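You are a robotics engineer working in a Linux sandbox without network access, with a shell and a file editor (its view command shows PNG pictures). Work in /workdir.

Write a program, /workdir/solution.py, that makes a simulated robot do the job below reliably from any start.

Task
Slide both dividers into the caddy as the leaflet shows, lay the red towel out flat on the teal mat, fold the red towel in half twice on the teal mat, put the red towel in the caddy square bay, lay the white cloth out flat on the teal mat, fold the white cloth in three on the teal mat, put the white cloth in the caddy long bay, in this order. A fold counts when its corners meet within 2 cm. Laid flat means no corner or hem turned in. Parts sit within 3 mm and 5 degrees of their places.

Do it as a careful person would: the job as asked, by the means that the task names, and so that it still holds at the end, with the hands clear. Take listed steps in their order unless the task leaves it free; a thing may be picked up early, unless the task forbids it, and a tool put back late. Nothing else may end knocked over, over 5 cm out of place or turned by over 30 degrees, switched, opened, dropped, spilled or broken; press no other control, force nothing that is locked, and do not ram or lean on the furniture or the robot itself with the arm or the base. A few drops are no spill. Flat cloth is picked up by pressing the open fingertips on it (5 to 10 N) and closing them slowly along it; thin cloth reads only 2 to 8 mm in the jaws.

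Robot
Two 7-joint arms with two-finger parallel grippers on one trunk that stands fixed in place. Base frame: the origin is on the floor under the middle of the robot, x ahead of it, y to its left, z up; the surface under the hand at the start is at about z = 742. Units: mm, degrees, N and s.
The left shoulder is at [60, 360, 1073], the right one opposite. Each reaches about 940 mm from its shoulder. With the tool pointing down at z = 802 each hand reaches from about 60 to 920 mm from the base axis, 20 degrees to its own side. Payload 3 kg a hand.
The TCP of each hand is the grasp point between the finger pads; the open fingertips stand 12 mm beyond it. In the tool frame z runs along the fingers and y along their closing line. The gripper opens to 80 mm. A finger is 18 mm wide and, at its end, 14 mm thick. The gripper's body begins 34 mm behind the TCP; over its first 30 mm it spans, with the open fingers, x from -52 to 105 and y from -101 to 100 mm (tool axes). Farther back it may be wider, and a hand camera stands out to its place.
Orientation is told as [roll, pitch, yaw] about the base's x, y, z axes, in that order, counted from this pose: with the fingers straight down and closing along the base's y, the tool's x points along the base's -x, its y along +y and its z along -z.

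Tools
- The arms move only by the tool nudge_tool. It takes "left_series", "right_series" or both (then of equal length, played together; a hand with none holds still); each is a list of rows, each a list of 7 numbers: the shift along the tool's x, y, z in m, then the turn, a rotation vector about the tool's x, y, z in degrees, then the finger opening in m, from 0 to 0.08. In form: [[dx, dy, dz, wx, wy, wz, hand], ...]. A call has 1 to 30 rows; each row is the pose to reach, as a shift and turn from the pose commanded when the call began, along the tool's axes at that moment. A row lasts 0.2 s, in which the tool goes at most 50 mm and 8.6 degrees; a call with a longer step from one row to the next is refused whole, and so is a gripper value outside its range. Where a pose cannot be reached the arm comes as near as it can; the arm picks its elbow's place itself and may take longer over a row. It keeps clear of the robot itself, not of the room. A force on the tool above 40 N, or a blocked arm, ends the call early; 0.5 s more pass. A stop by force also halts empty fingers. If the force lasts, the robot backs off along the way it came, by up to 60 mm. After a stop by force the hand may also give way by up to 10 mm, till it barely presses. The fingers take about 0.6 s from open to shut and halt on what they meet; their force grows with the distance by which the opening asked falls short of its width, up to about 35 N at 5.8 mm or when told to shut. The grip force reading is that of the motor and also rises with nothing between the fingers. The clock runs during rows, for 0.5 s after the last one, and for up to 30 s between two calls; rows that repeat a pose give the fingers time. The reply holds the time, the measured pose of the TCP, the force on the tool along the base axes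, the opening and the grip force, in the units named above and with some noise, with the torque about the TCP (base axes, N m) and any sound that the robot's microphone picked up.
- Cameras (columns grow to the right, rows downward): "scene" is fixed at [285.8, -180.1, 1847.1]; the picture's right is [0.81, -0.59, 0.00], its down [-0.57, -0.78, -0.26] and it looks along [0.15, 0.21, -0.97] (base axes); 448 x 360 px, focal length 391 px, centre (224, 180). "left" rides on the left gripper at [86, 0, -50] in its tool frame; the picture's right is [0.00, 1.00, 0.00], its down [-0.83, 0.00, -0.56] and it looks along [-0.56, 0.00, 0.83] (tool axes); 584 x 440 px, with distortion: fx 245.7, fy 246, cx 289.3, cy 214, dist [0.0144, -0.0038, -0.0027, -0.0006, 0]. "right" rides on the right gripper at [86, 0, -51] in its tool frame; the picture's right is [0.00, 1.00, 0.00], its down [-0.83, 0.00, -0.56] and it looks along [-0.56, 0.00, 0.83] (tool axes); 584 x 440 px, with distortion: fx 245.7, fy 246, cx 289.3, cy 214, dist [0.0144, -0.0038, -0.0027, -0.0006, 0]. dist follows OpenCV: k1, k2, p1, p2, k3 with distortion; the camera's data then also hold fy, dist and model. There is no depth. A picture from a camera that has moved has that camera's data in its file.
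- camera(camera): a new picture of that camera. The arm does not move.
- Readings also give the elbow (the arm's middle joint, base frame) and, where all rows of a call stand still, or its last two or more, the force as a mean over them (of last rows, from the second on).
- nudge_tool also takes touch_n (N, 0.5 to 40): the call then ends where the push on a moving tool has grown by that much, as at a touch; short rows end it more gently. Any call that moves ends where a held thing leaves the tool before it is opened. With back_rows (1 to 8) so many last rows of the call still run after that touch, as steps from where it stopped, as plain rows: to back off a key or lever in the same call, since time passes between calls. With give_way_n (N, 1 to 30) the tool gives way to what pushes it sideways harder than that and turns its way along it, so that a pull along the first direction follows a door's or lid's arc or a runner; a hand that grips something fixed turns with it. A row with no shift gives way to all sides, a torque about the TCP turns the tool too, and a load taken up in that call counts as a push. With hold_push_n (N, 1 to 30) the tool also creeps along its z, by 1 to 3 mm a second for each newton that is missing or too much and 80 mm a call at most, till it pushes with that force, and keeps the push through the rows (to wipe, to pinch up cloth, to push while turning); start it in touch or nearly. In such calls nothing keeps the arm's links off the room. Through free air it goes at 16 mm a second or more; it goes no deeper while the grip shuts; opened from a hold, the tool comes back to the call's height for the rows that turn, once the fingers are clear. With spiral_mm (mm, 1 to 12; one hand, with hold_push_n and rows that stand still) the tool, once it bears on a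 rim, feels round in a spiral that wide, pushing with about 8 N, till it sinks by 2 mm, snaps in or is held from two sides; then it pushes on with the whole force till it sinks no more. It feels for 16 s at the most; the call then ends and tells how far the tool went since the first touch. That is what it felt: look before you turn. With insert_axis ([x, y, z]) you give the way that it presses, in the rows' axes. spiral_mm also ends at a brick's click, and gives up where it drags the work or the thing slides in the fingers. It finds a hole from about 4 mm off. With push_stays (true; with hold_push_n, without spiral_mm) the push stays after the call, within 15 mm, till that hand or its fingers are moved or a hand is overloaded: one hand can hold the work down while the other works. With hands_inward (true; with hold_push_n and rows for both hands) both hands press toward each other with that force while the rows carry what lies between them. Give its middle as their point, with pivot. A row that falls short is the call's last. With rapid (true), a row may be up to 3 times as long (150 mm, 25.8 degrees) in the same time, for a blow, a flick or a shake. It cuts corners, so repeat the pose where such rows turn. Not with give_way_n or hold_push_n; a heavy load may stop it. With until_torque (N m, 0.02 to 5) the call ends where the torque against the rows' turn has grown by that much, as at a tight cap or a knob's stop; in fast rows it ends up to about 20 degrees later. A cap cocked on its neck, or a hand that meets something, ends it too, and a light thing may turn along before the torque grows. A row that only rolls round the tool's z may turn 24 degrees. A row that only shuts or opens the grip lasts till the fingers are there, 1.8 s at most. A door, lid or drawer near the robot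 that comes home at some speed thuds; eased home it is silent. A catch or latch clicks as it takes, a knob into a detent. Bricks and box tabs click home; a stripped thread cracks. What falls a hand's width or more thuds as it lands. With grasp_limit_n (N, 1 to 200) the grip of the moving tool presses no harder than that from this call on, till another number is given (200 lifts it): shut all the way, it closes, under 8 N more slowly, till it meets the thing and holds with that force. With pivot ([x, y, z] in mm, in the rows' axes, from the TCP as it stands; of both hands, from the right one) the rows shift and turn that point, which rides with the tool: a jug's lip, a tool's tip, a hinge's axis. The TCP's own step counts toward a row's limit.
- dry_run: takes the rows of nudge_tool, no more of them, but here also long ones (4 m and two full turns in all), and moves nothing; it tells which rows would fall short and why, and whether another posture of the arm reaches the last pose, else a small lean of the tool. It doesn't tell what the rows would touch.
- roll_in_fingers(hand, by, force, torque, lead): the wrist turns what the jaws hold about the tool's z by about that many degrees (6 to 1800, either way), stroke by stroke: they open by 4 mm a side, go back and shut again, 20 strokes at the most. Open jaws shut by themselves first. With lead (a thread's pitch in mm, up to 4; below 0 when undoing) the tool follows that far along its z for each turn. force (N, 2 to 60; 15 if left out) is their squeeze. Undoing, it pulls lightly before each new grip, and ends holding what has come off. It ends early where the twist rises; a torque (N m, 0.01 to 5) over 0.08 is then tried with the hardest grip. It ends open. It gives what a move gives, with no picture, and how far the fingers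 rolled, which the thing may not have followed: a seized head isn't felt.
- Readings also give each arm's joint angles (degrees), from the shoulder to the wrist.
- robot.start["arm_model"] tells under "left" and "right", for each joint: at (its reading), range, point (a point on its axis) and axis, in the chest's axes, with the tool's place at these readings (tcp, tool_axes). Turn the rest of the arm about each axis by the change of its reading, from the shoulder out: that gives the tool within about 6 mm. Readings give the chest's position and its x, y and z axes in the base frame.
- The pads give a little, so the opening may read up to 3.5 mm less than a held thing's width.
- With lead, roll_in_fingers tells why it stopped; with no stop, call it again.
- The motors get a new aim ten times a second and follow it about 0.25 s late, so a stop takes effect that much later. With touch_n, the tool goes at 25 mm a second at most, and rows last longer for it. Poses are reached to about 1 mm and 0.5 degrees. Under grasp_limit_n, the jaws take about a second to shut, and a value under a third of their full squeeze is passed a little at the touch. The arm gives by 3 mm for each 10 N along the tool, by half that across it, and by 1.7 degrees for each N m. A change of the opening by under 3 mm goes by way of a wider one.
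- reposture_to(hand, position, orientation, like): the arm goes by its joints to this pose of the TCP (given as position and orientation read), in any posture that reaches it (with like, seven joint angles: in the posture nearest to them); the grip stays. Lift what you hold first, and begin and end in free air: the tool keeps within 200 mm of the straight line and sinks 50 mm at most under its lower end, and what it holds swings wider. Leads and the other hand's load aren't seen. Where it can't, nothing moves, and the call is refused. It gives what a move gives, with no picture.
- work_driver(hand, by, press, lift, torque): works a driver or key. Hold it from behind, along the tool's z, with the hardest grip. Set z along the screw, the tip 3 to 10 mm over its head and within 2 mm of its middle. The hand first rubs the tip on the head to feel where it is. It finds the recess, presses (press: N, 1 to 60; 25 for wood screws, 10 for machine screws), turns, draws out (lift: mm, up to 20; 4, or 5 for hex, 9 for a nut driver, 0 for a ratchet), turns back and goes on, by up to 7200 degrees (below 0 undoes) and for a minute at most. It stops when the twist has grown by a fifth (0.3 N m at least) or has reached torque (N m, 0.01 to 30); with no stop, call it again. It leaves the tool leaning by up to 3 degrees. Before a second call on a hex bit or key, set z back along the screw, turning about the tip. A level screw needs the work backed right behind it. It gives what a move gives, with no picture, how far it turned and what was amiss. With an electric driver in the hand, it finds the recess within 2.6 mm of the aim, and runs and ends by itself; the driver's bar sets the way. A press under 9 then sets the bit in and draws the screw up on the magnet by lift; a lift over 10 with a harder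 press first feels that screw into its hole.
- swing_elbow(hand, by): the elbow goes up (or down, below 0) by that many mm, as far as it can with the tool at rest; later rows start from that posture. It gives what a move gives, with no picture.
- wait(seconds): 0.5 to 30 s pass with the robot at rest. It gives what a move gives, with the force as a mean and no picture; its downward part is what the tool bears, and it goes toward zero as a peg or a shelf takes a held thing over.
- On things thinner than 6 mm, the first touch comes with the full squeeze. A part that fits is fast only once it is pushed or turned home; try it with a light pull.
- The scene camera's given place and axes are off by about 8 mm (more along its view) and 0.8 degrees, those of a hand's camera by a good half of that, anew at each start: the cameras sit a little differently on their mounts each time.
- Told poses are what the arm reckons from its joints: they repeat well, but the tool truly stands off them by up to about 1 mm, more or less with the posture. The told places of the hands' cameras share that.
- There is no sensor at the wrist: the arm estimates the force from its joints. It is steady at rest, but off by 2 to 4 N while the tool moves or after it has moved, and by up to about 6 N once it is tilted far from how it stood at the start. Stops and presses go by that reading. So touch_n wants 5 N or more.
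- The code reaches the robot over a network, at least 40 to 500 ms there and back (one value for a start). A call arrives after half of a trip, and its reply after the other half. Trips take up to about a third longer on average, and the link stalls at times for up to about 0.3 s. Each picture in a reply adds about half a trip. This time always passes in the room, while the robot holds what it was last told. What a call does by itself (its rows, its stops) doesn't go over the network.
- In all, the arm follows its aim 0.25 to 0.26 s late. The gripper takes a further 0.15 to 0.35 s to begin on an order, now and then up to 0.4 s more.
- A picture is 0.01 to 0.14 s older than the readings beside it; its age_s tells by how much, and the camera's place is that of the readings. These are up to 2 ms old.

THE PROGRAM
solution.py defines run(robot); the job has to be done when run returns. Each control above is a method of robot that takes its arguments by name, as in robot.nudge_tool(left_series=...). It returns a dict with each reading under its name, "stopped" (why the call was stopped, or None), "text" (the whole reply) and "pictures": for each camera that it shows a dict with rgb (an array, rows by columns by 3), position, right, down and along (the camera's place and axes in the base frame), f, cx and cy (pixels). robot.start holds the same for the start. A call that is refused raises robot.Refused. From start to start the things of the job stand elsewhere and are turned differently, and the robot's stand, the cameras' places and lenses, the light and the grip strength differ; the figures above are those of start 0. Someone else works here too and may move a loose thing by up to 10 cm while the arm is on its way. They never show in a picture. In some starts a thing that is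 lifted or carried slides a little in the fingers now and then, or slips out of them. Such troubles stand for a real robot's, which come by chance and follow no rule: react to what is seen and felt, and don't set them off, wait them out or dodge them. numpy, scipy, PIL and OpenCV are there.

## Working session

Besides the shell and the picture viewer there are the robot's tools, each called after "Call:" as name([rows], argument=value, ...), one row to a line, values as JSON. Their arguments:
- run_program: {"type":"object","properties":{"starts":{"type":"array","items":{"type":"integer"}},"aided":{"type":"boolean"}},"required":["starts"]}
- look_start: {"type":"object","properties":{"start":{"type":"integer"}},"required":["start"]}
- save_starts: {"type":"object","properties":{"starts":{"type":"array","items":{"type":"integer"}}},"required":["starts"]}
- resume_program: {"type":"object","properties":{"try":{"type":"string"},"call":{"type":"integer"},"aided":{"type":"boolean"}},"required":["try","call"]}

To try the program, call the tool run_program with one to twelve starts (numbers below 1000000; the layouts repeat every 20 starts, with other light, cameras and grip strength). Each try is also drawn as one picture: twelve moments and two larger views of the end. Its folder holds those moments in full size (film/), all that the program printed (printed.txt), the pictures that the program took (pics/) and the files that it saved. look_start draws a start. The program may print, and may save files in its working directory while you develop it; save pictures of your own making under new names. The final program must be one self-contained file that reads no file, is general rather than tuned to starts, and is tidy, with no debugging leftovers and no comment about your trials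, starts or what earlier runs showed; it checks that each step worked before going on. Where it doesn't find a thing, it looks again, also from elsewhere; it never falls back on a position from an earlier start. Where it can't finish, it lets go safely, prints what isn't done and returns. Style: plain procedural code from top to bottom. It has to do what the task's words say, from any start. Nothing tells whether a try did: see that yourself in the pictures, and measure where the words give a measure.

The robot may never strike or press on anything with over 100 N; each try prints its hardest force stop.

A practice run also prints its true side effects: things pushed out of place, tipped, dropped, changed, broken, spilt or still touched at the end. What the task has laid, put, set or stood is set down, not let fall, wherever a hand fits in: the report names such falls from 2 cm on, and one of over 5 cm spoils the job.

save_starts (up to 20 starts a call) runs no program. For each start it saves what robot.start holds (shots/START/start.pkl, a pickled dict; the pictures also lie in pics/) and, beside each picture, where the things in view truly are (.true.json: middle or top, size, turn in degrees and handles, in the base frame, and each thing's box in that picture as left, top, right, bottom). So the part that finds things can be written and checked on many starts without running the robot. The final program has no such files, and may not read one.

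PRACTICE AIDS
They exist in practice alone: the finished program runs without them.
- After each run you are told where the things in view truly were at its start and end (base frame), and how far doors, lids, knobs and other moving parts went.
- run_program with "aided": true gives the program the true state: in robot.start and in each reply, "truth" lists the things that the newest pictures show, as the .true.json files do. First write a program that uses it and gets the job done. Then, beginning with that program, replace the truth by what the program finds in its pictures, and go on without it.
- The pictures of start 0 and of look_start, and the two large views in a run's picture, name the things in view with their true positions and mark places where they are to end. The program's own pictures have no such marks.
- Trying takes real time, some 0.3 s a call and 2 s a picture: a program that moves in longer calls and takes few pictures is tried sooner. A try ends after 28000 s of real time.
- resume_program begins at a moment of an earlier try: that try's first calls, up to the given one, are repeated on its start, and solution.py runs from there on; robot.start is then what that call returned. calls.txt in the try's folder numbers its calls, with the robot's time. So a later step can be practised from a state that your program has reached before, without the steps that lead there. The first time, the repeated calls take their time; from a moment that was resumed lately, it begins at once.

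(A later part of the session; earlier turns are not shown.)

```bash
cd /workdir; ls; ls dev; wc -l dev/p*.py dev/dbg.py
```

```text
__pycache__
dev
pics
runs
shots
solution.py
start0
v
dbg.py
e1.py
e10.py
e11.py
e12.py
e13.py
e14.py
e15.py
e2.py
e3.py
e4.py
e5.py
e6.py
e7.py
e8.py
e9.py
lib0.py
mk.sh
mont.py
off.py
old_p60_a.txt
old_p60_b.txt
p00_head.py
p10_motion.py
p20_vision.py
p30_survey.py
p40_dividers.py
p50_cloth_seeing.py
p60_cloth.py
sheet.py
   38 dev/p00_head.py
  175 dev/p10_motion.py
  157 dev/p20_vision.py
  201 dev/p30_survey.py
  299 dev/p40_dividers.py
   95 dev/p50_cloth_seeing.py
  341 dev/p60_cloth.py
   68 dev/dbg.py
 1374 total
```

```bash
cd /workdir/dev; cat p00_head.py p10_motion.py
```

```text
"""Fit the dividers into the caddy, then flatten, fold and stow the towel and the cloth.

Lengths are in mm, angles in degrees, and everything is in the robot's base frame.
"""
import itertools
import math
import re

import cv2
import numpy as np
from scipy import ndimage
from scipy.optimize import least_squares
from scipy.spatial.transform import Rotation

HANDS = ("left", "right")
SIDE = {"left": 1.0, "right": -1.0}
SHOULDER = {"left": np.array([60.0, 360.0]), "right": np.array([60.0, -360.0])}
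REACH = 795.0                      # level reach from a shoulder with the tool pointing down
TIP = 12.0                         # the fingertips stand this far beyond the TCP
CAMERA_AT = np.array([86.0, 0.0, -50.0])
UP = np.array([0.0, 0.0, 1.0])

SURFACE = 742.0                    # about the height of the work surface, until it is measured
MAT_SIZE = (340.0, 320.0)
MAT_THICKNESS = 2.0
MAT_TINT = np.array([0.477, 1.0, 0.951])
CADDY_SIZE, CADDY_HEIGHT, CADDY_WALL = 304.0, 40.0, 4.0
LONG_SLOT, SHORT_SLOT = -24.0, 45.0        # how far the slots lie from the caddy's middle, in its own axes
DIVIDER_LENGTH = {"long": 294.0, "short": 168.0}
DIVIDER_HEIGHT, DIVIDER_THICKNESS = 50.0, 4.0
CLOTH_SIDE = 250.0
CLOTH_NAME = {"red": "red towel", "white": "white cloth"}

STATE = {}


class Trouble(Exception):
    """A step did not come out as it should."""


# ---------------------------------------------------------------- moving the hands

def turned(yaw=0.0, pitch=0.0, roll=0.0):
    """Tool axes for these angles, counted from the pose with the fingers straight down."""
    return Rotation.from_euler("xyz", [roll, pitch, yaw], degrees=True).as_matrix() @ np.diag([-1.0, 1.0, -1.0])


def unit(vector):
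    return np.asarray(vector, float) / max(np.linalg.norm(vector), 1e-9)


def heading(vector):
    return math.degrees(math.atan2(vector[1], vector[0]))


def towards(angle):
    return np.array([math.cos(math.radians(angle)), math.sin(math.radians(angle))])


def across(vector):
    """The level vector turned a quarter turn to the left."""
    return np.array([-vector[1], vector[0]])


def wrapped(angle, middle=0.0, period=360.0):
    return (angle - middle + period / 2) % period - period / 2 + middle


def at(xy, z):
    return np.array([xy[0], xy[1], z], float)


def other(hand):
    return "right" if hand == "left" else "left"


def stretch_to(hand, point):
    return np.linalg.norm(np.asarray(point)[:2] - SHOULDER[hand])


def nearer_hand(point):
    return min(HANDS, key=lambda hand: stretch_to(hand, point))


def position(hand):
    return np.array(STATE["reading"][hand + "_position"], float)


def axes(hand):
    roll, pitch, yaw = STATE["reading"][hand + "_orientation"]
    return turned(yaw, pitch, roll)


def force(hand):
    return np.array(STATE["reading"][hand + "_wrist_force"], float)


def opening(hand):
    return STATE["reading"][hand + "_grip_width"]


def holding(hand):
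    return STATE["grip"][hand] == 0 and opening(hand) > 0.8


def play(paths, **options):
    """Run each hand through its list of (position, axes, opening); returns why it stopped, or None."""
    count = max(len(path) for path in paths.values())
    for first in range(0, count, 30):
        series = {}
        for hand, path in paths.items():
            origin, frame = position(hand), axes(hand)
            part = (list(path) + [path[-1]] * (count - len(path)))[first:first + 30]
            series[hand + "_series"] = [
                [float(v) for v in (*(frame.T @ (place - origin) / 1000),
                                    *Rotation.from_matrix(frame.T @ pose).as_rotvec(degrees=True),
                                    min(grip, 80.0) / 1000)]
                for place, pose, grip in part]
            STATE["grip"][hand] = part[-1][2]
        STATE["reading"] = STATE["robot"].nudge_tool(**series, **options)
        if STATE["reading"]["stopped"]:
            return STATE["reading"]["stopped"]
    return None


def yaw_and_lean(hand, pose):
    """Split tool axes into a turn about the vertical, within the wrist's range, and the lean that remains."""
    x, y, z, w = Rotation.from_matrix(pose @ turned().T).as_quat()
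    yaw = wrapped(2 * math.degrees(math.atan2(z, w)), -70 * SIDE[hand])
    return yaw, Rotation.from_matrix(turned(yaw).T @ pose).as_rotvec(degrees=True)


def route(goals, step, rest):
    """Paths that take the hands through their waypoints together, with a soft start and end.

    goals maps a hand to a waypoint (position, axes, opening) or to a list of them; None keeps a value.
    """
    tracks = {}
    for hand, points in goals.items():
        place, pose, grip = position(hand), axes(hand), STATE["grip"][hand]
        track = [np.hstack([place, *yaw_and_lean(hand, pose), grip])]
        for point in points if isinstance(points, list) else [points]:
            point = tuple(point) + (None,) * (3 - len(point))
            place, pose, grip = (old if new is None else new for old, new in zip((place, pose, grip), point))
            track.append(np.hstack([place, *yaw_and_lean(hand, pose), grip]))
        tracks[hand] = np.array(track)
    legs = np.max([np.maximum(np.linalg.norm(np.diff(t[:, :3], axis=0), axis=1) / step,
                              np.hypot(np.diff(t[:, 3]), np.linalg.norm(np.diff(t[:, 4:7], axis=0), axis=1)) / 7.2)
                   for t in tracks.values()], axis=0) + 1e-3
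    marks = np.concatenate([[0.0], np.cumsum(legs)])
    strides = np.ones(math.ceil(marks[-1]) + 1)
    strides[[0, -1]] = 0.5
    moments = np.concatenate([np.cumsum(strides) / strides.sum() * marks[-1], [marks[-1]] * rest])
    paths = {}
    for hand, track in tracks.items():
        rows = np.column_stack([np.interp(moments, marks, track[:, k]) for k in range(7)])
        grips = track[np.clip(np.searchsorted(marks, moments), 1, len(marks) - 1), 7]
        paths[hand] = [(row[:3], turned(row[3]) @ Rotation.from_rotvec(row[4:], degrees=True).as_matrix(), grip)
                       for row, grip in zip(rows, grips)]
    return paths


def move(goals, step=42.0, rest=0, **options):
    return play(route(goals, step, rest), **options)


def elbow_offset(hand):
    """How far the elbow has swung outward from the upright plane through the shoulder and the wrist."""
    wrist = position(hand) - 200 * axes(hand)[:, 2]
    return SIDE[hand] * (np.array(STATE["reading"][hand + "_elbow"])[:2] - SHOULDER[hand]) @ across(unit(wrist[:2] - SHOULDER[hand]))


def raise_elbow(hand):
    """Bring back an elbow that has swung aside, where it might meet the wall or the other arm."""
    if not -90 < elbow_offset(hand) < (40 if hand == "left" else 110):
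        was = elbow_offset(hand)  #D
        STATE["reading"] = STATE["robot"].swing_elbow(hand=hand, by=200)
        log("elbow", hand, was, elbow_offset(hand), [int(a) for a in STATE["reading"][hand + "_joint angles"]])  #D


def go(goals, **options):
    """Move through free air, and make sure that the hands got there."""
    for _ in range(2):
        why = move(goals, **options)
        if why:
            raise Trouble(why)
        for hand in goals:
            raise_elbow(hand)
        goals = {hand: points[-1] if isinstance(points, list) else points for hand, points in goals.items()}
        if all(np.linalg.norm(position(hand) - point[0]) < 8 for hand, point in goals.items()):
            return
    raise Trouble("a hand did not get to its place")


def settle(hand, place, pose):
    """Bring a hand to a pose as exactly as the arm allows."""
    for _ in range(4):
        why = move({hand: (place, pose)}, step=15.0, rest=1)
        if why:
            raise Trouble(why)
        if np.linalg.norm(position(hand) - place) < 0.35 and Rotation.from_matrix(axes(hand).T @ pose).magnitude() < 0.003:
            return


def set_grip(grips, rows=1):
    """Open or shut the fingers with the hands at rest."""
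    return play({hand: [(position(hand), axes(hand), grip)] * rows for hand, grip in grips.items()})


def camera_pose(spot, yaw=0.0, pitch=20.0, roll=0.0):
    """The waypoint that brings a hand's camera to the spot."""
    pose = turned(yaw, pitch, roll)
    return np.asarray(spot, float) - pose @ CAMERA_AT, pose
```

```bash
cd /workdir/dev; cat p60_cloth.py
```

```text
# ---------------------------------------------------------------- handling cloth
TUNE = dict(push=7, rows=10, wide=44.0, back=8, lean=8, free=1, rounds=6, rub=6, shake=1, prefer=0, rough=1.55, tilt=8, tugs=3, first=0)


def over_mat(xy, height):
    """The place for the TCP that has the fingertips this high over the mat's level."""
    return at(xy, STATE["mat"]["z"] + TIP + height)


def work_place():
    """The middle of a cloth that is laid out: a little to the left, which keeps the right hand off the caddy."""
    return on_mat(-5, 18)


def easy_yaw(hand, closing):
    """The yaw, easiest on the wrist, that has the fingers close along this direction."""
    return wrapped(heading(closing) + 90, -45 * SIDE[hand], 180)


def upright(hand, yaw, gap=CLOTH_SIDE):
    """Tool axes for work on the mat: the camera lifted a little, or the right hand leaning away where the left one is close."""
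    leans = (0.0, 8.0) if hand == "left" else (-13.0, 7.0)
    return turned(yaw, np.interp(gap, (135, 200), leans))


def touch_down(spots, wide):
    """Bring the fingertips to just over the cloth; spots maps a hand to its point and tool axes."""
    hovers = {hand: over_mat(xy, 110) for hand, (xy, _) in spots.items()}
    if len(spots) == 2:
        between = hovers["left"] - hovers["right"]
        hovers = {hand: hovers[hand] + SIDE[hand] * unit(between) * max(240 - np.linalg.norm(between), 0) / 2 for hand in HANDS}
    halfway = {}
    for hand, (_, pose) in spots.items():
        height = max(position(hand)[2], hovers[hand][2])
        yaw = (yaw_and_lean(hand, axes(hand))[0] + yaw_and_lean(hand, pose)[0]) / 2
        halfway[hand] = [(at(position(hand), height),), (at((position(hand) + hovers[hand]) / 2, height), turned(yaw))]
    go(halfway)
    go({hand: (hovers[hand], pose, wide) for hand, (_, pose) in spots.items()})
    go({hand: [(over_mat(xy, 70),), (over_mat(xy, 36),)] for hand, (xy, _) in spots.items()}, rest=1)
    move({hand: (over_mat(xy, 8), pose) for hand, (xy, pose) in spots.items()}, step=5.0, touch_n=12)


def press_through(rows, push):
    """Keep the fingertips pressed on the cloth through these rows of (point, opening), more lightly after a jolt."""
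    poses = {hand: axes(hand) for hand in rows}
    for _ in range(5):
        why = play({hand: [(at(xy, position(hand)[2]), poses[hand], grip) for xy, grip in each[:1] * 5 + each]
                    for hand, each in rows.items()}, hold_push_n=push)
        if not why:
            return
        show("JOLT", list(rows))  #D
        row = re.search(r"row (\d+)", why)
        done = max(int(row.group(1)) - 7, 0) if row else 0
        rows = {hand: each[min(done, len(each) - 1):] for hand, each in rows.items()}
        push = max(push - 1.5, 3.0)


def pinch(spots, wide):
    """Press the open fingertips on the cloth and close them slowly along it; spots maps a hand to its point and yaw."""
    gap = np.linalg.norm(spots["left"][0] - spots["right"][0]) if len(spots) == 2 else CLOTH_SIDE
    touch_down({hand: (xy, upright(hand, yaw, gap)) for hand, (xy, yaw) in spots.items()}, wide)
    press_through({hand: [(xy, grip) for grip in [*np.linspace(wide, 0, TUNE["rows"] + 1), 0.0]] for hand, (xy, _) in spots.items()},
                  TUNE["push"])
    set_grip({hand: 0.0 for hand in spots})
    show("pinched", list(spots))  #D
    move({hand: (position(hand) + 10 * UP, None, 0.0) for hand in spots}, step=5.0, rest=2)
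    log("raised", *[opening(hand) for hand in spots])  #D
    if not all(holding(hand) for hand in spots):
        move({hand: (position(hand) - 6 * UP,) for hand in spots}, step=5.0)
        release(spots)
        raise Trouble("the fingers did not catch the cloth")


def stroke(lines):
    """Press the shut fingertips on the cloth and slide it along; lines maps a hand to its start, end and tool axes."""
    touch_down({hand: (start, pose) for hand, (start, _, pose) in lines.items()}, 0.0)
    count = int(np.clip(max(np.linalg.norm(end - start) for start, end, _ in lines.values()) / 6, 4, 22))
    press_through({hand: [(start + (end - start) * share, 0.0) for share in [*np.linspace(0, 1, count + 1), 1]]
                   for hand, (start, end, _) in lines.items()}, TUNE["rub"])
    show("stroked", list(lines))  #D
    move({hand: (position(hand) + 60 * UP,) for hand in lines}, step=20.0)


def carry(goals, step=24.0, rest=0):
    """Move with cloth in the fingers."""
    paths = route(goals, step, rest)
    for _ in range(3):
        why = play(paths)
        if not all(holding(hand) for hand in goals):
            raise Trouble("the cloth slipped out of the fingers")
        if not why:
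            return
        show("carry stopped")  #D
        reached = int(np.argmin(sum(np.linalg.norm([row[0] - position(hand) for row in path], axis=1) for hand, path in paths.items())))
        paths = {hand: path[reached:] for hand, path in paths.items()}
    raise Trouble(why)


def release(hands, wide=40.0):
    """Open the fingers and draw them up out of the cloth."""
    play({hand: [(position(hand), axes(hand), wide)] * 2 + [(position(hand) + rise * UP, axes(hand), wide) for rise in (4, 12, 28, 55)]
          for hand in hands})


def side_by_side(middle, gap, height, turn):
    """Waypoints for both hands, this far apart about a point, with their cameras outward."""
    return {hand: (over_mat(middle + SIDE[hand] * gap / 2 * across(towards(turn)), height), upright(hand, turn - 90 * SIDE[hand], gap))
            for hand in HANDS}


def together(*steps):
    return {hand: [step[hand] for step in steps] for hand in HANDS}


def hands_gap():
    return np.linalg.norm(position("left") - position("right"))


def pinch_spot(border, tip, closing, wide):
    """The spot nearest to a tip of the outline at which both open fingertips stand on the cloth, or None."""
    shape = border.astype(np.float32)
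    feet = [a * (wide / 2 + 13) * closing + b * 10 * across(closing) for a in (-1, 1) for b in (-1, 1)]
    shifts = np.array(list(itertools.product(np.arange(-66, 67, 3.0), repeat=2)))
    for shift in shifts[np.argsort(np.linalg.norm(shifts, axis=1))]:
        if all(cv2.pointPolygonTest(shape, tuple(tip + shift + foot), False) > 0 for foot in feet):
            return tip + shift
    return None


def trail(border, corner, end):
    """Pinch the cloth near a corner and trail it straight to a point, which draws out its hems."""
    closing = across(corner["inward"])
    spot = pinch_spot(border, corner["tip"], closing, TUNE["wide"])
    if spot is None:
        spot = (corner["tip"] + border.mean(axis=0)) / 2
    hand = "left" if spot[1] > 60 else "right"
    stand_aside(other(hand))
    pinch({hand: (spot, easy_yaw(hand, closing))}, TUNE["wide"])
    way = unit(end - spot)
    carry({hand: [(over_mat(spot + 15 * way, 30),), (over_mat(end - 20 * way, 28),), (over_mat(end, 8),)]}, rest=1)
    release([hand])
    return end - 110 * way


def shake():
    """Shake out the hanging cloth."""
    play({hand: [(position(hand) + rise * UP, axes(hand), 0.0) for rise in (60, -10, 90, -10, 90, -10, 0, 0)] for hand in HANDS}, rapid=True)


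def lay_out(hem):
    """Lift the cloth by the two corners of a hem, draw the hem straight, and trail the cloth onto the mat."""
    turn = hem["turn"]
    pinch({hand: (hem[hand], turn - 90 * SIDE[hand]) for hand in HANDS}, TUNE["wide"])
    way = -towards(mat_heading()) * np.sign(hem["inward"] @ towards(turn))
    end = on_mat(0, 18) + 100 * way
    start, gap, held = end - 235 * way, hands_gap(), (hem["left"] + hem["right"]) / 2
    for shares in ((0.0, 0.25, 0.5), (0.75, 1.0)):
        carry(together(*[side_by_side(held + (start - held) * share, gap, 130 + 120 * share ** 0.5, turn + (mat_heading() - turn) * share)
                         for share in shares]), step=30.0)
        raise_elbow("left")
    move(side_by_side(start, CLOTH_SIDE - 10, 250, mat_heading()), step=4.0, touch_n=6)
    gap = hands_gap() - 7
    log("gap", gap)  #D
    carry(side_by_side(start, gap, 250, mat_heading()))
    if TUNE["shake"]:
        shake()
    shot("left", "hang%d" % STATE["reading"]["time"])  #D
    tshow("red towel", "HANG"); tshow("white cloth", "HANG")  #D
    steps = [(-230, 225), (-25, 40), (TUNE["back"], 24), (0, 5)]
    carry(together(*[side_by_side(end + ahead * way, gap, height, mat_heading()) for ahead, height in steps]), step=22.0, rest=1)
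    shot("left", "laid%d" % STATE["reading"]["time"])  #D
    if TUNE["free"] == 1:
        set_grip({hand: 10.0 for hand in HANDS}, 2)
        press_through({hand: [(position(hand)[:2] + 24 * share * way, 10 + 44 * share) for share in [*np.linspace(0, 1, 9), 1, 1]]
                       for hand in HANDS}, 5)
        release(HANDS, 54.0)
    else:
        release(HANDS, 50.0)
    return way


def in_reach(hand, spot, margin=0.0):
    """Whether the hand can pinch at this spot."""
    ahead = (spot - on_mat(0, 0)) @ towards(mat_heading())
    return stretch_to(hand, spot) < REACH - 10 - margin and -170 + margin < ahead < 130 - margin


def best_hem(cloth, trailed):
    """The two corners most likely to be the ends of one hem that both hands can take, with a mark for how doubtful that is.

    trailed is the direction in which the cloth was last drawn; the hem that came last then is the likeliest to be clean.
    """
    border, hems = cloth["border"], []
    for first, second in itertools.permutations(corners_of(cloth), 2):
        chord = second["tip"] - first["tip"]
        length, inward = np.linalg.norm(chord), across(unit(chord))
        turn = wrapped(heading(chord) - 90, 10, 180)
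        if not 0.5 * CLOTH_SIDE < length < 1.1 * CLOTH_SIDE or not -48 < turn < 68:
            continue
        between = np.roll(border, -first["index"], axis=0)[:(second["index"] - first["index"]) % len(border)]
        bulge = (between - first["tip"]) @ inward
        doubt = (first["flaw"] + second["flaw"] + abs(length - CLOTH_SIDE) / 30 + max(-bulge.min() - 4, 0) / 10
                 + max(bulge.max() - 12, 0) / 20 + abs(turn) / 60 - inward @ trailed)
        if doubt > 16:
            continue
        ends = dict(zip(HANDS, sorted((first, second), key=lambda corner: -corner["tip"] @ across(towards(turn)))))
        spots = {hand: pinch_spot(border, ends[hand]["tip"], inward, TUNE["wide"]) for hand in HANDS}
        if all(spot is not None for spot in spots.values()) and np.linalg.norm(spots["left"] - spots["right"]) > 100:
            doubt += sum(max(np.linalg.norm(spots[hand] - ends[hand]["tip"]) - 42, 0) for hand in HANDS) / 15
            hems.append(dict(spots, ends=ends, turn=turn, inward=inward, length=length, doubt=doubt))
    return min(hems, key=lambda hem: hem["doubt"], default=None)


def tug_for(cloth, hem):
    """The corner of the hem that most needs drawing out from under a fold or into reach, with its shift, or None."""
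    tugs = []
    for hand, corner in hem["ends"].items():
        outward, shift = SIDE[hand] * across(towards(hem["turn"])), np.zeros(2)
        corner["rough"] = unevenness(cloth, hem[hand] + 8 * hem["inward"], 28)  #D
        if corner["flaw"] < 4 and unevenness(cloth, hem[hand] + 8 * hem["inward"], 28) > TUNE["rough"]:
            shift = np.clip((CLOTH_SIDE - 20 - hem["length"]) / 2, 0, 30) * outward - 42 * hem["inward"]
        if not in_reach(hand, hem[hand] + shift):
            ahead = (hem[hand] + shift - on_mat(0, 0)) @ towards(mat_heading())
            shift = shift + (np.clip(ahead, -155, 112) - ahead) * towards(mat_heading())
            while not in_reach(hand, hem[hand] + shift, 15) and np.linalg.norm(shift) < 150:
                shift = shift + 5 * unit(outward + 0.2 * unit(SHOULDER[hand] - hem[hand]))
        if np.linalg.norm(shift) > 14:
            tugs.append((corner, shift))
    return max(tugs, key=lambda each: np.linalg.norm(each[1]), default=None)


def tug(corner, shift):
    """Slide a corner along under the fingertips."""
    start = corner["tip"] + 15 * corner["inward"]
    hand = "left" if stretch_to("left", start) < REACH - 40 else "right"
    stand_aside(other(hand))
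    # The hand is turned so that its body keeps off the caddy and off what stands behind the mat.
    ahead, aside = (start - on_mat(0, 0)) @ towards(mat_heading()), (start - on_mat(0, 0)) @ across(towards(mat_heading()))
    yaw = mat_heading() - SIDE[hand] * (90 if aside < -30 else 0 if ahead > 100 else 45)
    # The leading edge of the fingertips is raised, so that they ride up onto the mat.
    tilt = Rotation.from_rotvec(-TUNE["tilt"] * at(across(unit(shift)), 0), degrees=True).as_matrix()
    stroke({hand: (start, start + shift, tilt @ turned(yaw))})


def lies_flat(cloth):
    return cloth["width"] > CLOTH_SIDE - 9 and cloth["gap"] < 12 and cloth["area"] > 0.94 * CLOTH_SIDE ** 2


def smooth(cloth, side):
    """Stroke the two corners of the far hem (side 1) or the near hem (side -1) outward."""
    turn, border = wrapped(cloth["angle"], mat_heading(), 90), cloth["border"]
    lines = {}
    for hand in HANDS:
        ahead, aside = side * towards(turn), SIDE[hand] * across(towards(turn))
        start = border[np.argmax(border @ (ahead + aside))] - 12 * ahead - 16 * aside
        lines[hand] = (start, start + 15 * ahead + 6 * aside, upright(hand, turn - 90 * SIDE[hand]))
    stroke(lines)


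def flatten(colour, near):
    smoothed, tugged, trailed = 0, TUNE["first"], np.array([TUNE["prefer"], 0.0])
    for _ in range(TUNE["rounds"]):
        cloth = see_cloth(colour, near)
        near = cloth["middle"]
        dcloth(colour, cloth)  #D
        away = np.linalg.norm(near - work_place())
        if lies_flat(cloth) and away < 45:
            return cloth
        hem = best_hem(cloth, trailed)
        needed = hem and tugged < TUNE["tugs"] and tug_for(cloth, hem)
        try:
            if away < 50 and cloth["area"] > 0.88 * CLOTH_SIDE ** 2 and cloth["gap"] < 18 and smoothed < 2:
                log("TAUT")  #D
                smooth(cloth, np.sign(trailed @ towards(mat_heading()) + 0.01) * (-1, 1)[smoothed])
                smoothed += 1
            elif needed:
                log("TUG", needed[0]["tip"], needed[1], needed[0]["flaw"], needed[0]["rough"])  #D
                tugged, trailed = tugged + 1, 2 * hem["inward"]
                tug(*needed)
            elif hem and all(in_reach(hand, hem[hand]) for hand in HANDS):
                log("LAY", hem["left"], hem["right"], hem["turn"], hem["doubt"])  #D
                tugged = 0
                trailed = 1.5 * lay_out(hem)
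                near, smoothed = work_place(), 0
            else:
                corner = max(corners_of(cloth), key=lambda corner: corner["tip"] @ towards(mat_heading() - 50) - 15 * corner["flaw"])
                log("DRAW", corner["tip"], corner["flaw"])  #D
                near = trail(cloth["border"], corner, on_mat(55, -125))
        except Trouble as trouble:
            print(f"{CLOTH_NAME[colour]}: {trouble}")
            log("TROUBLE", trouble); show()  #D
            let_go()
    dcloth(colour, see_cloth(colour, near))  #D
    raise Trouble(f"the {CLOTH_NAME[colour]} does not lie flat")


def crease_spots(box, ahead):
    """Where the hands pinch a square cloth at its two sides, this far ahead of its middle."""
    turn = wrapped(box["angle"], 0, 90)
    middle = box["middle"] + ahead * towards(turn)
    return {hand: (middle + SIDE[hand] * (CLOTH_SIDE / 2 - 18) * across(towards(turn)), turn - 90 * SIDE[hand]) for hand in HANDS}, turn


def fold_in_half(box):
    """Lift the cloth along its middle until both halves hang, and trail it back onto the mat."""
    spots, turn = crease_spots(box, 0)
    pinch(spots, TUNE["wide"])
    way = towards(mat_heading())
    gap, end = hands_gap() + 2, work_place() + 70 * way
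    carry(together(side_by_side(box["middle"], gap, 70, turn), side_by_side(end - 175 * way, gap, 135, mat_heading())))
    carry(together(*[side_by_side(end + ahead * way, gap, height, mat_heading()) for ahead, height in ((-165, 130), (-20, 16), (0, 6))]),
          step=18.0, rest=1)
    release(HANDS)
    return end - 50 * way


def fold_across(box):
    """Fold the doubled cloth again, lifting it by its middle with one hand."""
    along = towards(wrapped(box["angle"], 90, 180))
    stand_aside("left")
    pinch({"right": (box["middle"], easy_yaw("right", along))}, TUNE["wide"] + 10)
    way, end = -across(towards(mat_heading())), on_mat(0, -40)
    carry({"right": [(over_mat(box["middle"], 80),), (over_mat(end - 175 * way, 140), turned(easy_yaw("right", way)))]})
    shot("scene", "hang%d" % STATE["reading"]["time"])  #D
    carry({"right": [(over_mat(end + ahead * way, height),) for ahead, height in ((-165, 135), (-20, 20), (0, 9))]}, step=18.0, rest=1)
    release(["right"])
    return end - 50 * way


def fold_in_three(box):
    """Pinch the cloth a third of the way in and draw that crease over to the opposite hem."""
    spots, turn = crease_spots(box, CLOTH_SIDE / 6)
    pinch(spots, TUNE["wide"])
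    gap, way = hands_gap() + 2, -towards(turn)
    end = box["middle"] + (CLOTH_SIDE / 2 - 20) * way
    carry(together(*[side_by_side(end + ahead * way, gap, height, turn) for ahead, height in ((-130, 30), (-75, 42), (-25, 24), (0, 7))]),
          step=16.0, rest=1)
    release(HANDS)
    return end - 30 * way
```

```bash
cd /workdir/dev; cat p20_vision.py p30_survey.py
```

```text
# ---------------------------------------------------------------- seeing

def mounted(view, mount):
    """The view as seen from a camera that sits off its told place by mount (shift, then turn, in its own axes)."""
    place, frame = view["told"]
    return dict(view, place=place + frame @ mount[:3],
                frame=frame @ Rotation.from_rotvec(mount[3:6], degrees=True).as_matrix())


def view_of(picture, hand):
    frame = Rotation.from_matrix(np.column_stack([picture["right"], picture["down"], picture["along"]])).as_matrix()
    lens = np.array([[picture["f"], 0, picture["cx"]], [0, picture.get("fy", picture["f"]), picture["cy"]], [0, 0, 1.0]])
    view = mounted({"rgb": np.asarray(picture["rgb"], np.float32) * STATE["balance"][hand],
                    "told": (np.array(picture["position"], float), frame),
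                    "lens": lens, "dist": np.array(picture.get("dist", np.zeros(5)), float),
                    "tcp": position(hand), "tool": axes(hand), "opening": opening(hand)}, STATE["mount"][hand])
    view["free"] = clear_of_hand(view)
    return view


def look(hand):
    return view_of(STATE["robot"].camera(camera=hand)["pictures"][hand], hand)


def pixels_of(view, points):
    """Where the points show in the picture; points out of sight get a place outside it."""
    local = (np.asarray(points, float) - view["place"]) @ view["frame"]
    depth = np.maximum(local[..., 2], 1e-6)
    x, y = local[..., 0] / depth, local[..., 1] / depth
    excess = np.maximum(np.hypot(x, y) / 1.9, 1.0)
    x, y = x / excess, y / excess
    k1, k2, p1, p2, k3 = view["dist"]
    r2 = x * x + y * y
    swell = 1 + r2 * (k1 + r2 * (k2 + r2 * k3))
    u = view["lens"][0, 0] * (x * swell + 2 * p1 * x * y + p2 * (r2 + 2 * x * x)) + view["lens"][0, 2]
    v = view["lens"][1, 1] * (y * swell + 2 * p2 * x * y + p1 * (r2 + 2 * y * y)) + view["lens"][1, 2]
    return np.stack([u, v], axis=-1)


def rays_of(view, pixels):
    flat = cv2.undistortPoints(np.asarray(pixels, float).reshape(-1, 1, 2), view["lens"], view["dist"]).reshape(-1, 2)
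    return np.column_stack([flat, np.ones(len(flat))]) @ view["frame"].T


def on_plane(view, pixels, point, normal=UP):
    """Where the pixels' rays meet the plane through the point."""
    rays = rays_of(view, pixels)
    return view["place"] + rays * ((np.asarray(point) - view["place"]) @ normal / (rays @ normal))[:, None]


def sample(image, pixels, outside=0.0):
    pixels = np.asarray(pixels, np.float32)
    return cv2.remap(image, pixels[..., 0].copy(), pixels[..., 1].copy(), cv2.INTER_LINEAR,
                     borderMode=cv2.BORDER_CONSTANT, borderValue=(outside,) * 3)


def tints(rgb):
    """Redness and blueness against green, each between -1 and 1 and free of brightness."""
    red, green, blue = np.moveaxis(cv2.GaussianBlur(rgb, (0, 0), 0.8), -1, 0)
    return (red - green) / (red + green + 6), (blue - green) / (blue + green + 6)


def light(view, weights):
    """A mix of the colour channels in linear light, in which blurred edges keep their place."""
    return (128 * (view["rgb"] / 128) ** 2.1) @ np.float32(weights)


def colour_mask(rgb, colour):
    redness, blueness = tints(rgb)
    if colour == "teal":
        return (redness < -0.17) & (blueness > -0.2)
    if colour == "yellow":
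        return (blueness < -0.6) & (redness < 0.4)
    if colour == "red":
        return (redness + 0.6 * blueness > 0.13) & (redness > 0.12) & (blueness > -0.45)
    neutral = (redness > -0.12) & (redness < 0.16) & (blueness > -0.15 + 0.2 * np.maximum(redness, 0))
    return neutral & (rgb.sum(axis=-1) > 12)


def blobs(mask, least):
    """The connected parts of a mask that have at least so many pixels, largest first."""
    count, labels, stats, _ = cv2.connectedComponentsWithStats(mask.astype(np.uint8), connectivity=4)
    order = 1 + np.argsort(-stats[1:, cv2.CC_STAT_AREA])
    return [labels == k for k in order if stats[k, cv2.CC_STAT_AREA] >= least]


def clear_of_hand(view):
    """The part of a hand's picture that its own fingers and body leave free."""
    free = np.ones(view["rgb"].shape[:2], np.uint8)
    half = view["opening"] / 2
    for side in (-1, 1):
        for box in ([(x, y, z) for x in (-14, 14) for y in (half - 4, half + 19) for z in (-14, 16)],
                    [(x, y, z) for x in (-16, 17) for y in (half + 2, half + 33) for z in (-6, -36)]):
            corners = view["tcp"] + np.array(box) * [1, side, 1] @ view["tool"].T
            cv2.fillConvexPoly(free, cv2.convexHull(pixels_of(view, corners).astype(np.int32)), 0)
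    body = view["tcp"] + np.array([[24, 0, -29]]) @ view["tool"].T
    free[max(int(pixels_of(view, body)[0, 1]), 0):] = 0
    return free


def plan(view, z, middle, half, grain=1.0):
    """A picture of the plane at height z from straight above: rows run along x, columns along y."""
    ticks = np.arange(-half, half + grain / 2, grain)
    xs, ys = np.meshgrid(middle[0] + ticks, middle[1] + ticks, indexing="ij")
    pixels = pixels_of(view, np.stack([xs, ys, np.full_like(xs, z)], axis=-1))
    return {"rgb": sample(view["rgb"], pixels), "seen": sample(view["free"].astype(np.float32), pixels) > 0.99,
            "origin": np.asarray(middle[:2], float) - half, "grain": grain}


def outline(chart, mask):
    """The outer border of a mask in a plan, as points in the base frame, counter-clockwise."""
    borders, _ = cv2.findContours(mask.astype(np.uint8), cv2.RETR_EXTERNAL, cv2.CHAIN_APPROX_NONE)
    points = chart["origin"] + max(borders, key=len)[:, 0, ::-1] * chart["grain"]
    return points if cv2.contourArea(points.astype(np.float32), True) > 0 else points[::-1]


def box_round(points):
    """Middle, heading of the longer side, length and width of the least rectangle round the points."""
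    middle, (length, width), angle = cv2.minAreaRect(np.asarray(points, np.float32))
    if length < width:
        length, width, angle = width, length, angle + 90
    return np.array(middle, float), wrapped(angle, 0, 180), length, width


def box_corners(middle, angle, length, width, z):
    along = towards(angle)
    return np.array([at(middle + a * along * length / 2 + b * across(along) * width / 2, z)
                     for a, b in ((-1, -1), (1, -1), (1, 1), (-1, 1))])


def edge_pixels(view, signal, start, end, inward, search, least):
    """Where the signal rises most steeply towards the inside, near the picture of the line from start to end."""
    shares = np.linspace(0.06, 0.94, 40)[:, None]
    points = start + (end - start) * shares
    base = pixels_of(view, points)
    run = pixels_of(view, points + unit(end - start)) - base
    normal = np.column_stack([-run[:, 1], run[:, 0]]) / np.maximum(np.linalg.norm(run, axis=1), 1e-9)[:, None]
    normal *= np.sign(np.sum(normal * (pixels_of(view, points + inward) - base), axis=1))[:, None]
    offsets = np.arange(-search - 2, search + 2.01, 0.25)
    grid = base[:, None] + normal[:, None] * offsets[:, None]
    sideways = normal[:, None, ::-1] * [1, -1]
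    profiles = np.mean([sample(signal, grid + k * sideways) for k in (-2, -1, 0, 1, 2)], axis=0)
    slopes = 4 * ndimage.gaussian_filter1d(profiles, 3.0, axis=1, order=1)
    peaks = 1 + np.argmax(slopes[:, 1:-1], axis=1)
    before, top, after = (slopes[np.arange(len(base)), peaks + k] for k in (-1, 0, 1))
    found = offsets[peaks] + 0.125 * (after - before) / np.maximum(2 * top - before - after, 1e-6)
    free = sample(view["free"].astype(np.float32), grid).min(axis=1) > 0.99
    return (base + normal * found[:, None])[free & (np.abs(found) < search) & (top > least)]


def misses(view, pixels, start, end):
    """How many pixels each of these lies off the picture of the line from start to end."""
    if not len(pixels):
        return np.zeros(0)
    return rays_of(view, pixels) @ unit(np.cross(start - view["place"], end - view["place"])) * view["lens"][0, 0]


# ---------------------------------------------------------------- the bench, the mat and the caddy

def park(*hands):
    """Raise the hands and draw them back to their own sides."""
    goals = {}
    for hand in hands:
        raised = at(position(hand), max(position(hand)[2], STATE["mat"]["z"] + 150))
        goals[hand] = [(raised,), (np.array([380.0, 500.0 * SIDE[hand], STATE["mat"]["z"] + 290]), turned(),
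                                   None if holding(hand) else 80.0)]
    if any(np.linalg.norm(position(hand) - points[-1][0]) > 10 for hand, points in goals.items()):
        move(goals)


def stand_aside(hand):
    """Get a hand out of the way of the other one's work on the mat."""
    place = position(hand)
    if place[1] * SIDE[hand] < 440:
        height = max(place[2], STATE["mat"]["z"] + 130)
        move({hand: [(at(place, height),), (np.array([400.0, 470.0 * SIDE[hand], max(height, STATE["mat"]["z"] + 240)]),
                                            turned(-45 * SIDE[hand]))]})


def let_go():
    """Set down on the mat whatever the hands hold, and draw them back."""
    for hand in HANDS:
        if holding(hand):
            if not holding(other(hand)):
                park(other(hand))
                over = at(STATE["mat"]["middle"], max(position(hand)[2], STATE["mat"]["z"] + 150))
                move({hand: [(at(position(hand), over[2]),), (over, turned())]})
            lowering = {each: (at(position(each), STATE["mat"]["z"] + TIP + 6),) for each in HANDS if holding(each)}
            move(lowering, step=5.0, touch_n=8)
            set_grip({each: 40.0 for each in lowering}, 2)
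    park(*HANDS)


def look_down(hand, xy, height, yaw=0.0):
    """A picture from that high over a point of the bench."""
    go({hand: (*camera_pose(at(xy, STATE["mat"]["z"] + height), yaw, 24.0), 80.0)}, rest=1)
    return look(hand)


def search(finder, what, hands=HANDS):
    """Look over the bench, from one place after another, until the finder gives something."""
    for x, y, height in ((520, 290, 450), (500, 130, 480), (650, 400, 480), (400, 480, 420)):
        for hand in (hand for hand in hands if not holding(hand)):
            if abs(position(other(hand))[1]) < 380 and y < 250:
                park(other(hand))
            found = finder(look_down(hand, (x, y * SIDE[hand]), height))
            if found is not None:
                return found
    raise Trouble(f"the {what} was not found")


def spot_mat(view):
    chart = plan(view, STATE["mat"]["z"], view["place"], 600, 2.0)
    for part in blobs(colour_mask(chart["rgb"], "teal"), 10000)[:1]:
        middle, angle, length, width = box_round(outline(chart, part))
        if width > 0.75 * MAT_SIZE[1]:
            return {"middle": middle, "angle": angle, "length": length, "width": width, "z": STATE["mat"]["z"]}
    return None


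def calibrate(hand):
    """Find how the hand's camera truly sits, and the mat's place and height, from views of the mat's edges."""
    mat = STATE["mat"]
    views = []
    for ahead, height, yaw, pitch in ((0, 350, -75 * SIDE[hand], 24), (0, 350, 75 * SIDE[hand], 24),
                                      (-140, 220, 0, -3), (35, 260, 0, 36)):
        go({hand: camera_pose(at(mat["middle"] + [ahead, 0], mat["z"] + height), yaw, pitch)}, rest=1)
        views.append(look(hand))
    guess = np.array([0, 0, 0, 0, 0, 0, *mat["middle"], mat["angle"], mat["length"], mat["width"], mat["z"]], float)
    for reach in (22, 6, 2.5):
        corners = box_corners(guess[6:8], *guess[8:])
        edges = [(view, k, edge_pixels(mounted(view, guess), light(view, (-1, 1, 0)), corners[k - 1], corners[k],
                                       unit(2 * corners.mean(axis=0) - corners[k - 1] - corners[k]), reach, 3))
                 for view in views for k in range(4)]

        def errors(values):
            box = box_corners(values[6:8], *values[8:])
            return np.concatenate([misses(mounted(view, values), pixels, box[k - 1], box[k]) for view, k, pixels in edges]
                                  + [values[:3] / 20, values[3:6] / 2])

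        guess = least_squares(errors, guess, loss="soft_l1", f_scale=0.3).x
    if np.sum(np.abs(errors(guess)) < 0.5) < 250:
        raise Trouble(f"the {hand} camera could not be set by the mat's edges")
    STATE["mount"][hand] = guess[:6]
    STATE["mat"] = {"middle": guess[6:8], "angle": guess[8], "length": guess[9], "width": guess[10], "z": guess[11]}
    tint = np.median(views[0]["rgb"][colour_mask(views[0]["rgb"], "teal")], axis=0)
    STATE["balance"][hand] = np.float32(MAT_TINT * tint[1] / tint)


def mat_heading():
    return wrapped(STATE["mat"]["angle"], 0, 90)


def on_mat(ahead, left):
    """A point given from the mat's middle, along its sides."""
    return STATE["mat"]["middle"] + ahead * towards(mat_heading()) + left * across(towards(mat_heading()))


def rim_level():
    return STATE["mat"]["z"] - MAT_THICKNESS + CADDY_HEIGHT


def spot_caddy(view):
    """The caddy's rough place: a grey square with coloured bench all round it."""
    grain = 4.0
    chart = plan(view, rim_level(), view["place"], 560, grain)
    grey = np.where(chart["seen"], 2.0 * colour_mask(chart["rgb"], "grey") - 1, 0).astype(np.float32)
    ticks = np.arange(-60, 61) * grain
    xs, ys = np.meshgrid(ticks, ticks, indexing="ij")
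    best = (0.0, None)
    for angle in range(-45, 45, 3):
        c, s = towards(angle)
        inside = CADDY_SIZE / 2 - np.maximum(np.abs(c * xs + s * ys), np.abs(c * ys - s * xs))
        band, ring = (inside > 0) & (inside < 40), (inside < 0) & (inside > -14)
        score = cv2.filter2D(grey, -1, np.float32(band / band.sum() - ring / ring.sum()), borderType=cv2.BORDER_CONSTANT)
        if score.max() > best[0]:
            cell = np.array(np.unravel_index(np.argmax(score), score.shape))
            best = (score.max(), {"middle": chart["origin"] + cell * grain, "angle": float(angle)})
    return best[1] if best[0] > 1.1 else None


def fit_caddy(view, caddy):
    """The caddy's exact place, from the outline of its rounded rim; None if the picture does not bear it out."""
    signal = -np.abs(light(view, (1, -1, 0))) - np.abs(light(view, (0, 1, -1)))
    yellow = ndimage.binary_dilation(colour_mask(view["rgb"], "yellow"), iterations=2)
    view = dict(view, free=view["free"] & ~yellow)
    guess = np.array([*caddy["middle"], caddy["angle"], 0.0])

    def sides(values):
        for k in range(4):
            outward = towards(values[2] + 90 * k)
            from_outside = (view["place"][:2] - values[:2]) @ outward > CADDY_SIZE / 2
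            z = rim_level() + values[3] - (CADDY_HEIGHT - 2 if from_outside else 2)
            middle = values[:2] + outward * (CADDY_SIZE / 2 - 2)
            yield at(middle - 150 * across(outward), z), at(middle + 150 * across(outward), z), at(outward, 0)

    for reach in (12, 4, 2):
        edges = [edge_pixels(view, signal, start + 2 * outward, end + 2 * outward, -outward, reach, 2.5)
                 for start, end, outward in sides(guess)]

        def errors(values):
            parts = [[values[3] / 2], (values[:3] - guess[:3]) / 100]
            for pixels, (start, end, outward) in zip(edges, sides(values)):
                clear = unit(np.cross(end - start, start - view["place"]))
                clear *= 2 * np.sign(clear @ outward)
                parts.append(misses(view, pixels, start + clear, end + clear))
            return parts

        guess = least_squares(lambda values: np.concatenate(errors(values)), guess, loss="cauchy", f_scale=0.5).x
    agreeing = [np.sum(np.abs(part) < 0.8) for part in errors(guess)[2:]]
    if sorted(agreeing)[1] < 6 or sum(agreeing) < 40:
        return None
    return {"middle": guess[:2], "angle": guess[2]}


def in_caddy(caddy, along, left):
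    """A point given in the caddy's own axes: along the long divider, and towards the short one's side."""
    return caddy["middle"] + along * towards(caddy["angle"]) + left * across(towards(caddy["angle"]))


def ribs_show(view, caddy):
    """How plainly ribs show where the leaflet has the three slots, on walls that are otherwise smooth."""
    wall = CADDY_SIZE / 2 - 8
    shade = np.log(cv2.GaussianBlur(view["rgb"].mean(axis=2), (0, 0), 0.6) + 8)
    total = 0.0
    for slot, run in (((-wall, LONG_SLOT), (0, 1)), ((wall, LONG_SLOT), (0, 1)), ((SHORT_SLOT, wall), (1, 0))):
        grid = [[at(in_caddy(caddy, *(np.array(slot) + k * np.array(run))), rim_level() - depth) for k in range(-14, 15)]
                for depth in range(4, 28, 4)]
        total += np.abs(np.diff(sample(shade, pixels_of(view, grid)), axis=1)).mean()
    return total


def find_caddy():
    """Find the caddy and which way round it stands."""
    for height in (360, 420):
        caddy = search(spot_caddy, "caddy", ("right", "left"))
        hand = nearer_hand(caddy["middle"])
        hand = other(hand) if holding(hand) else hand
        park(other(hand))
        view = look_down(hand, caddy["middle"], height)
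        caddy = fit_caddy(view, spot_caddy(view) or caddy)
        if caddy is not None:
            ways = [dict(caddy, angle=wrapped(caddy["angle"] + turn)) for turn in (0, 90, 180, 270)]
            STATE["caddy"] = max(ways, key=lambda way: ribs_show(view, way))
            return
    raise Trouble("the caddy's rim was not made out")


def survey():
    """Find the mat, set both cameras by it, and find the caddy."""
    STATE["mat"] = search(spot_mat, "teal mat")
    for hand in ("right", "left"):
        park(other(hand))
        calibrate(hand)
    park("left")
    find_caddy()
```

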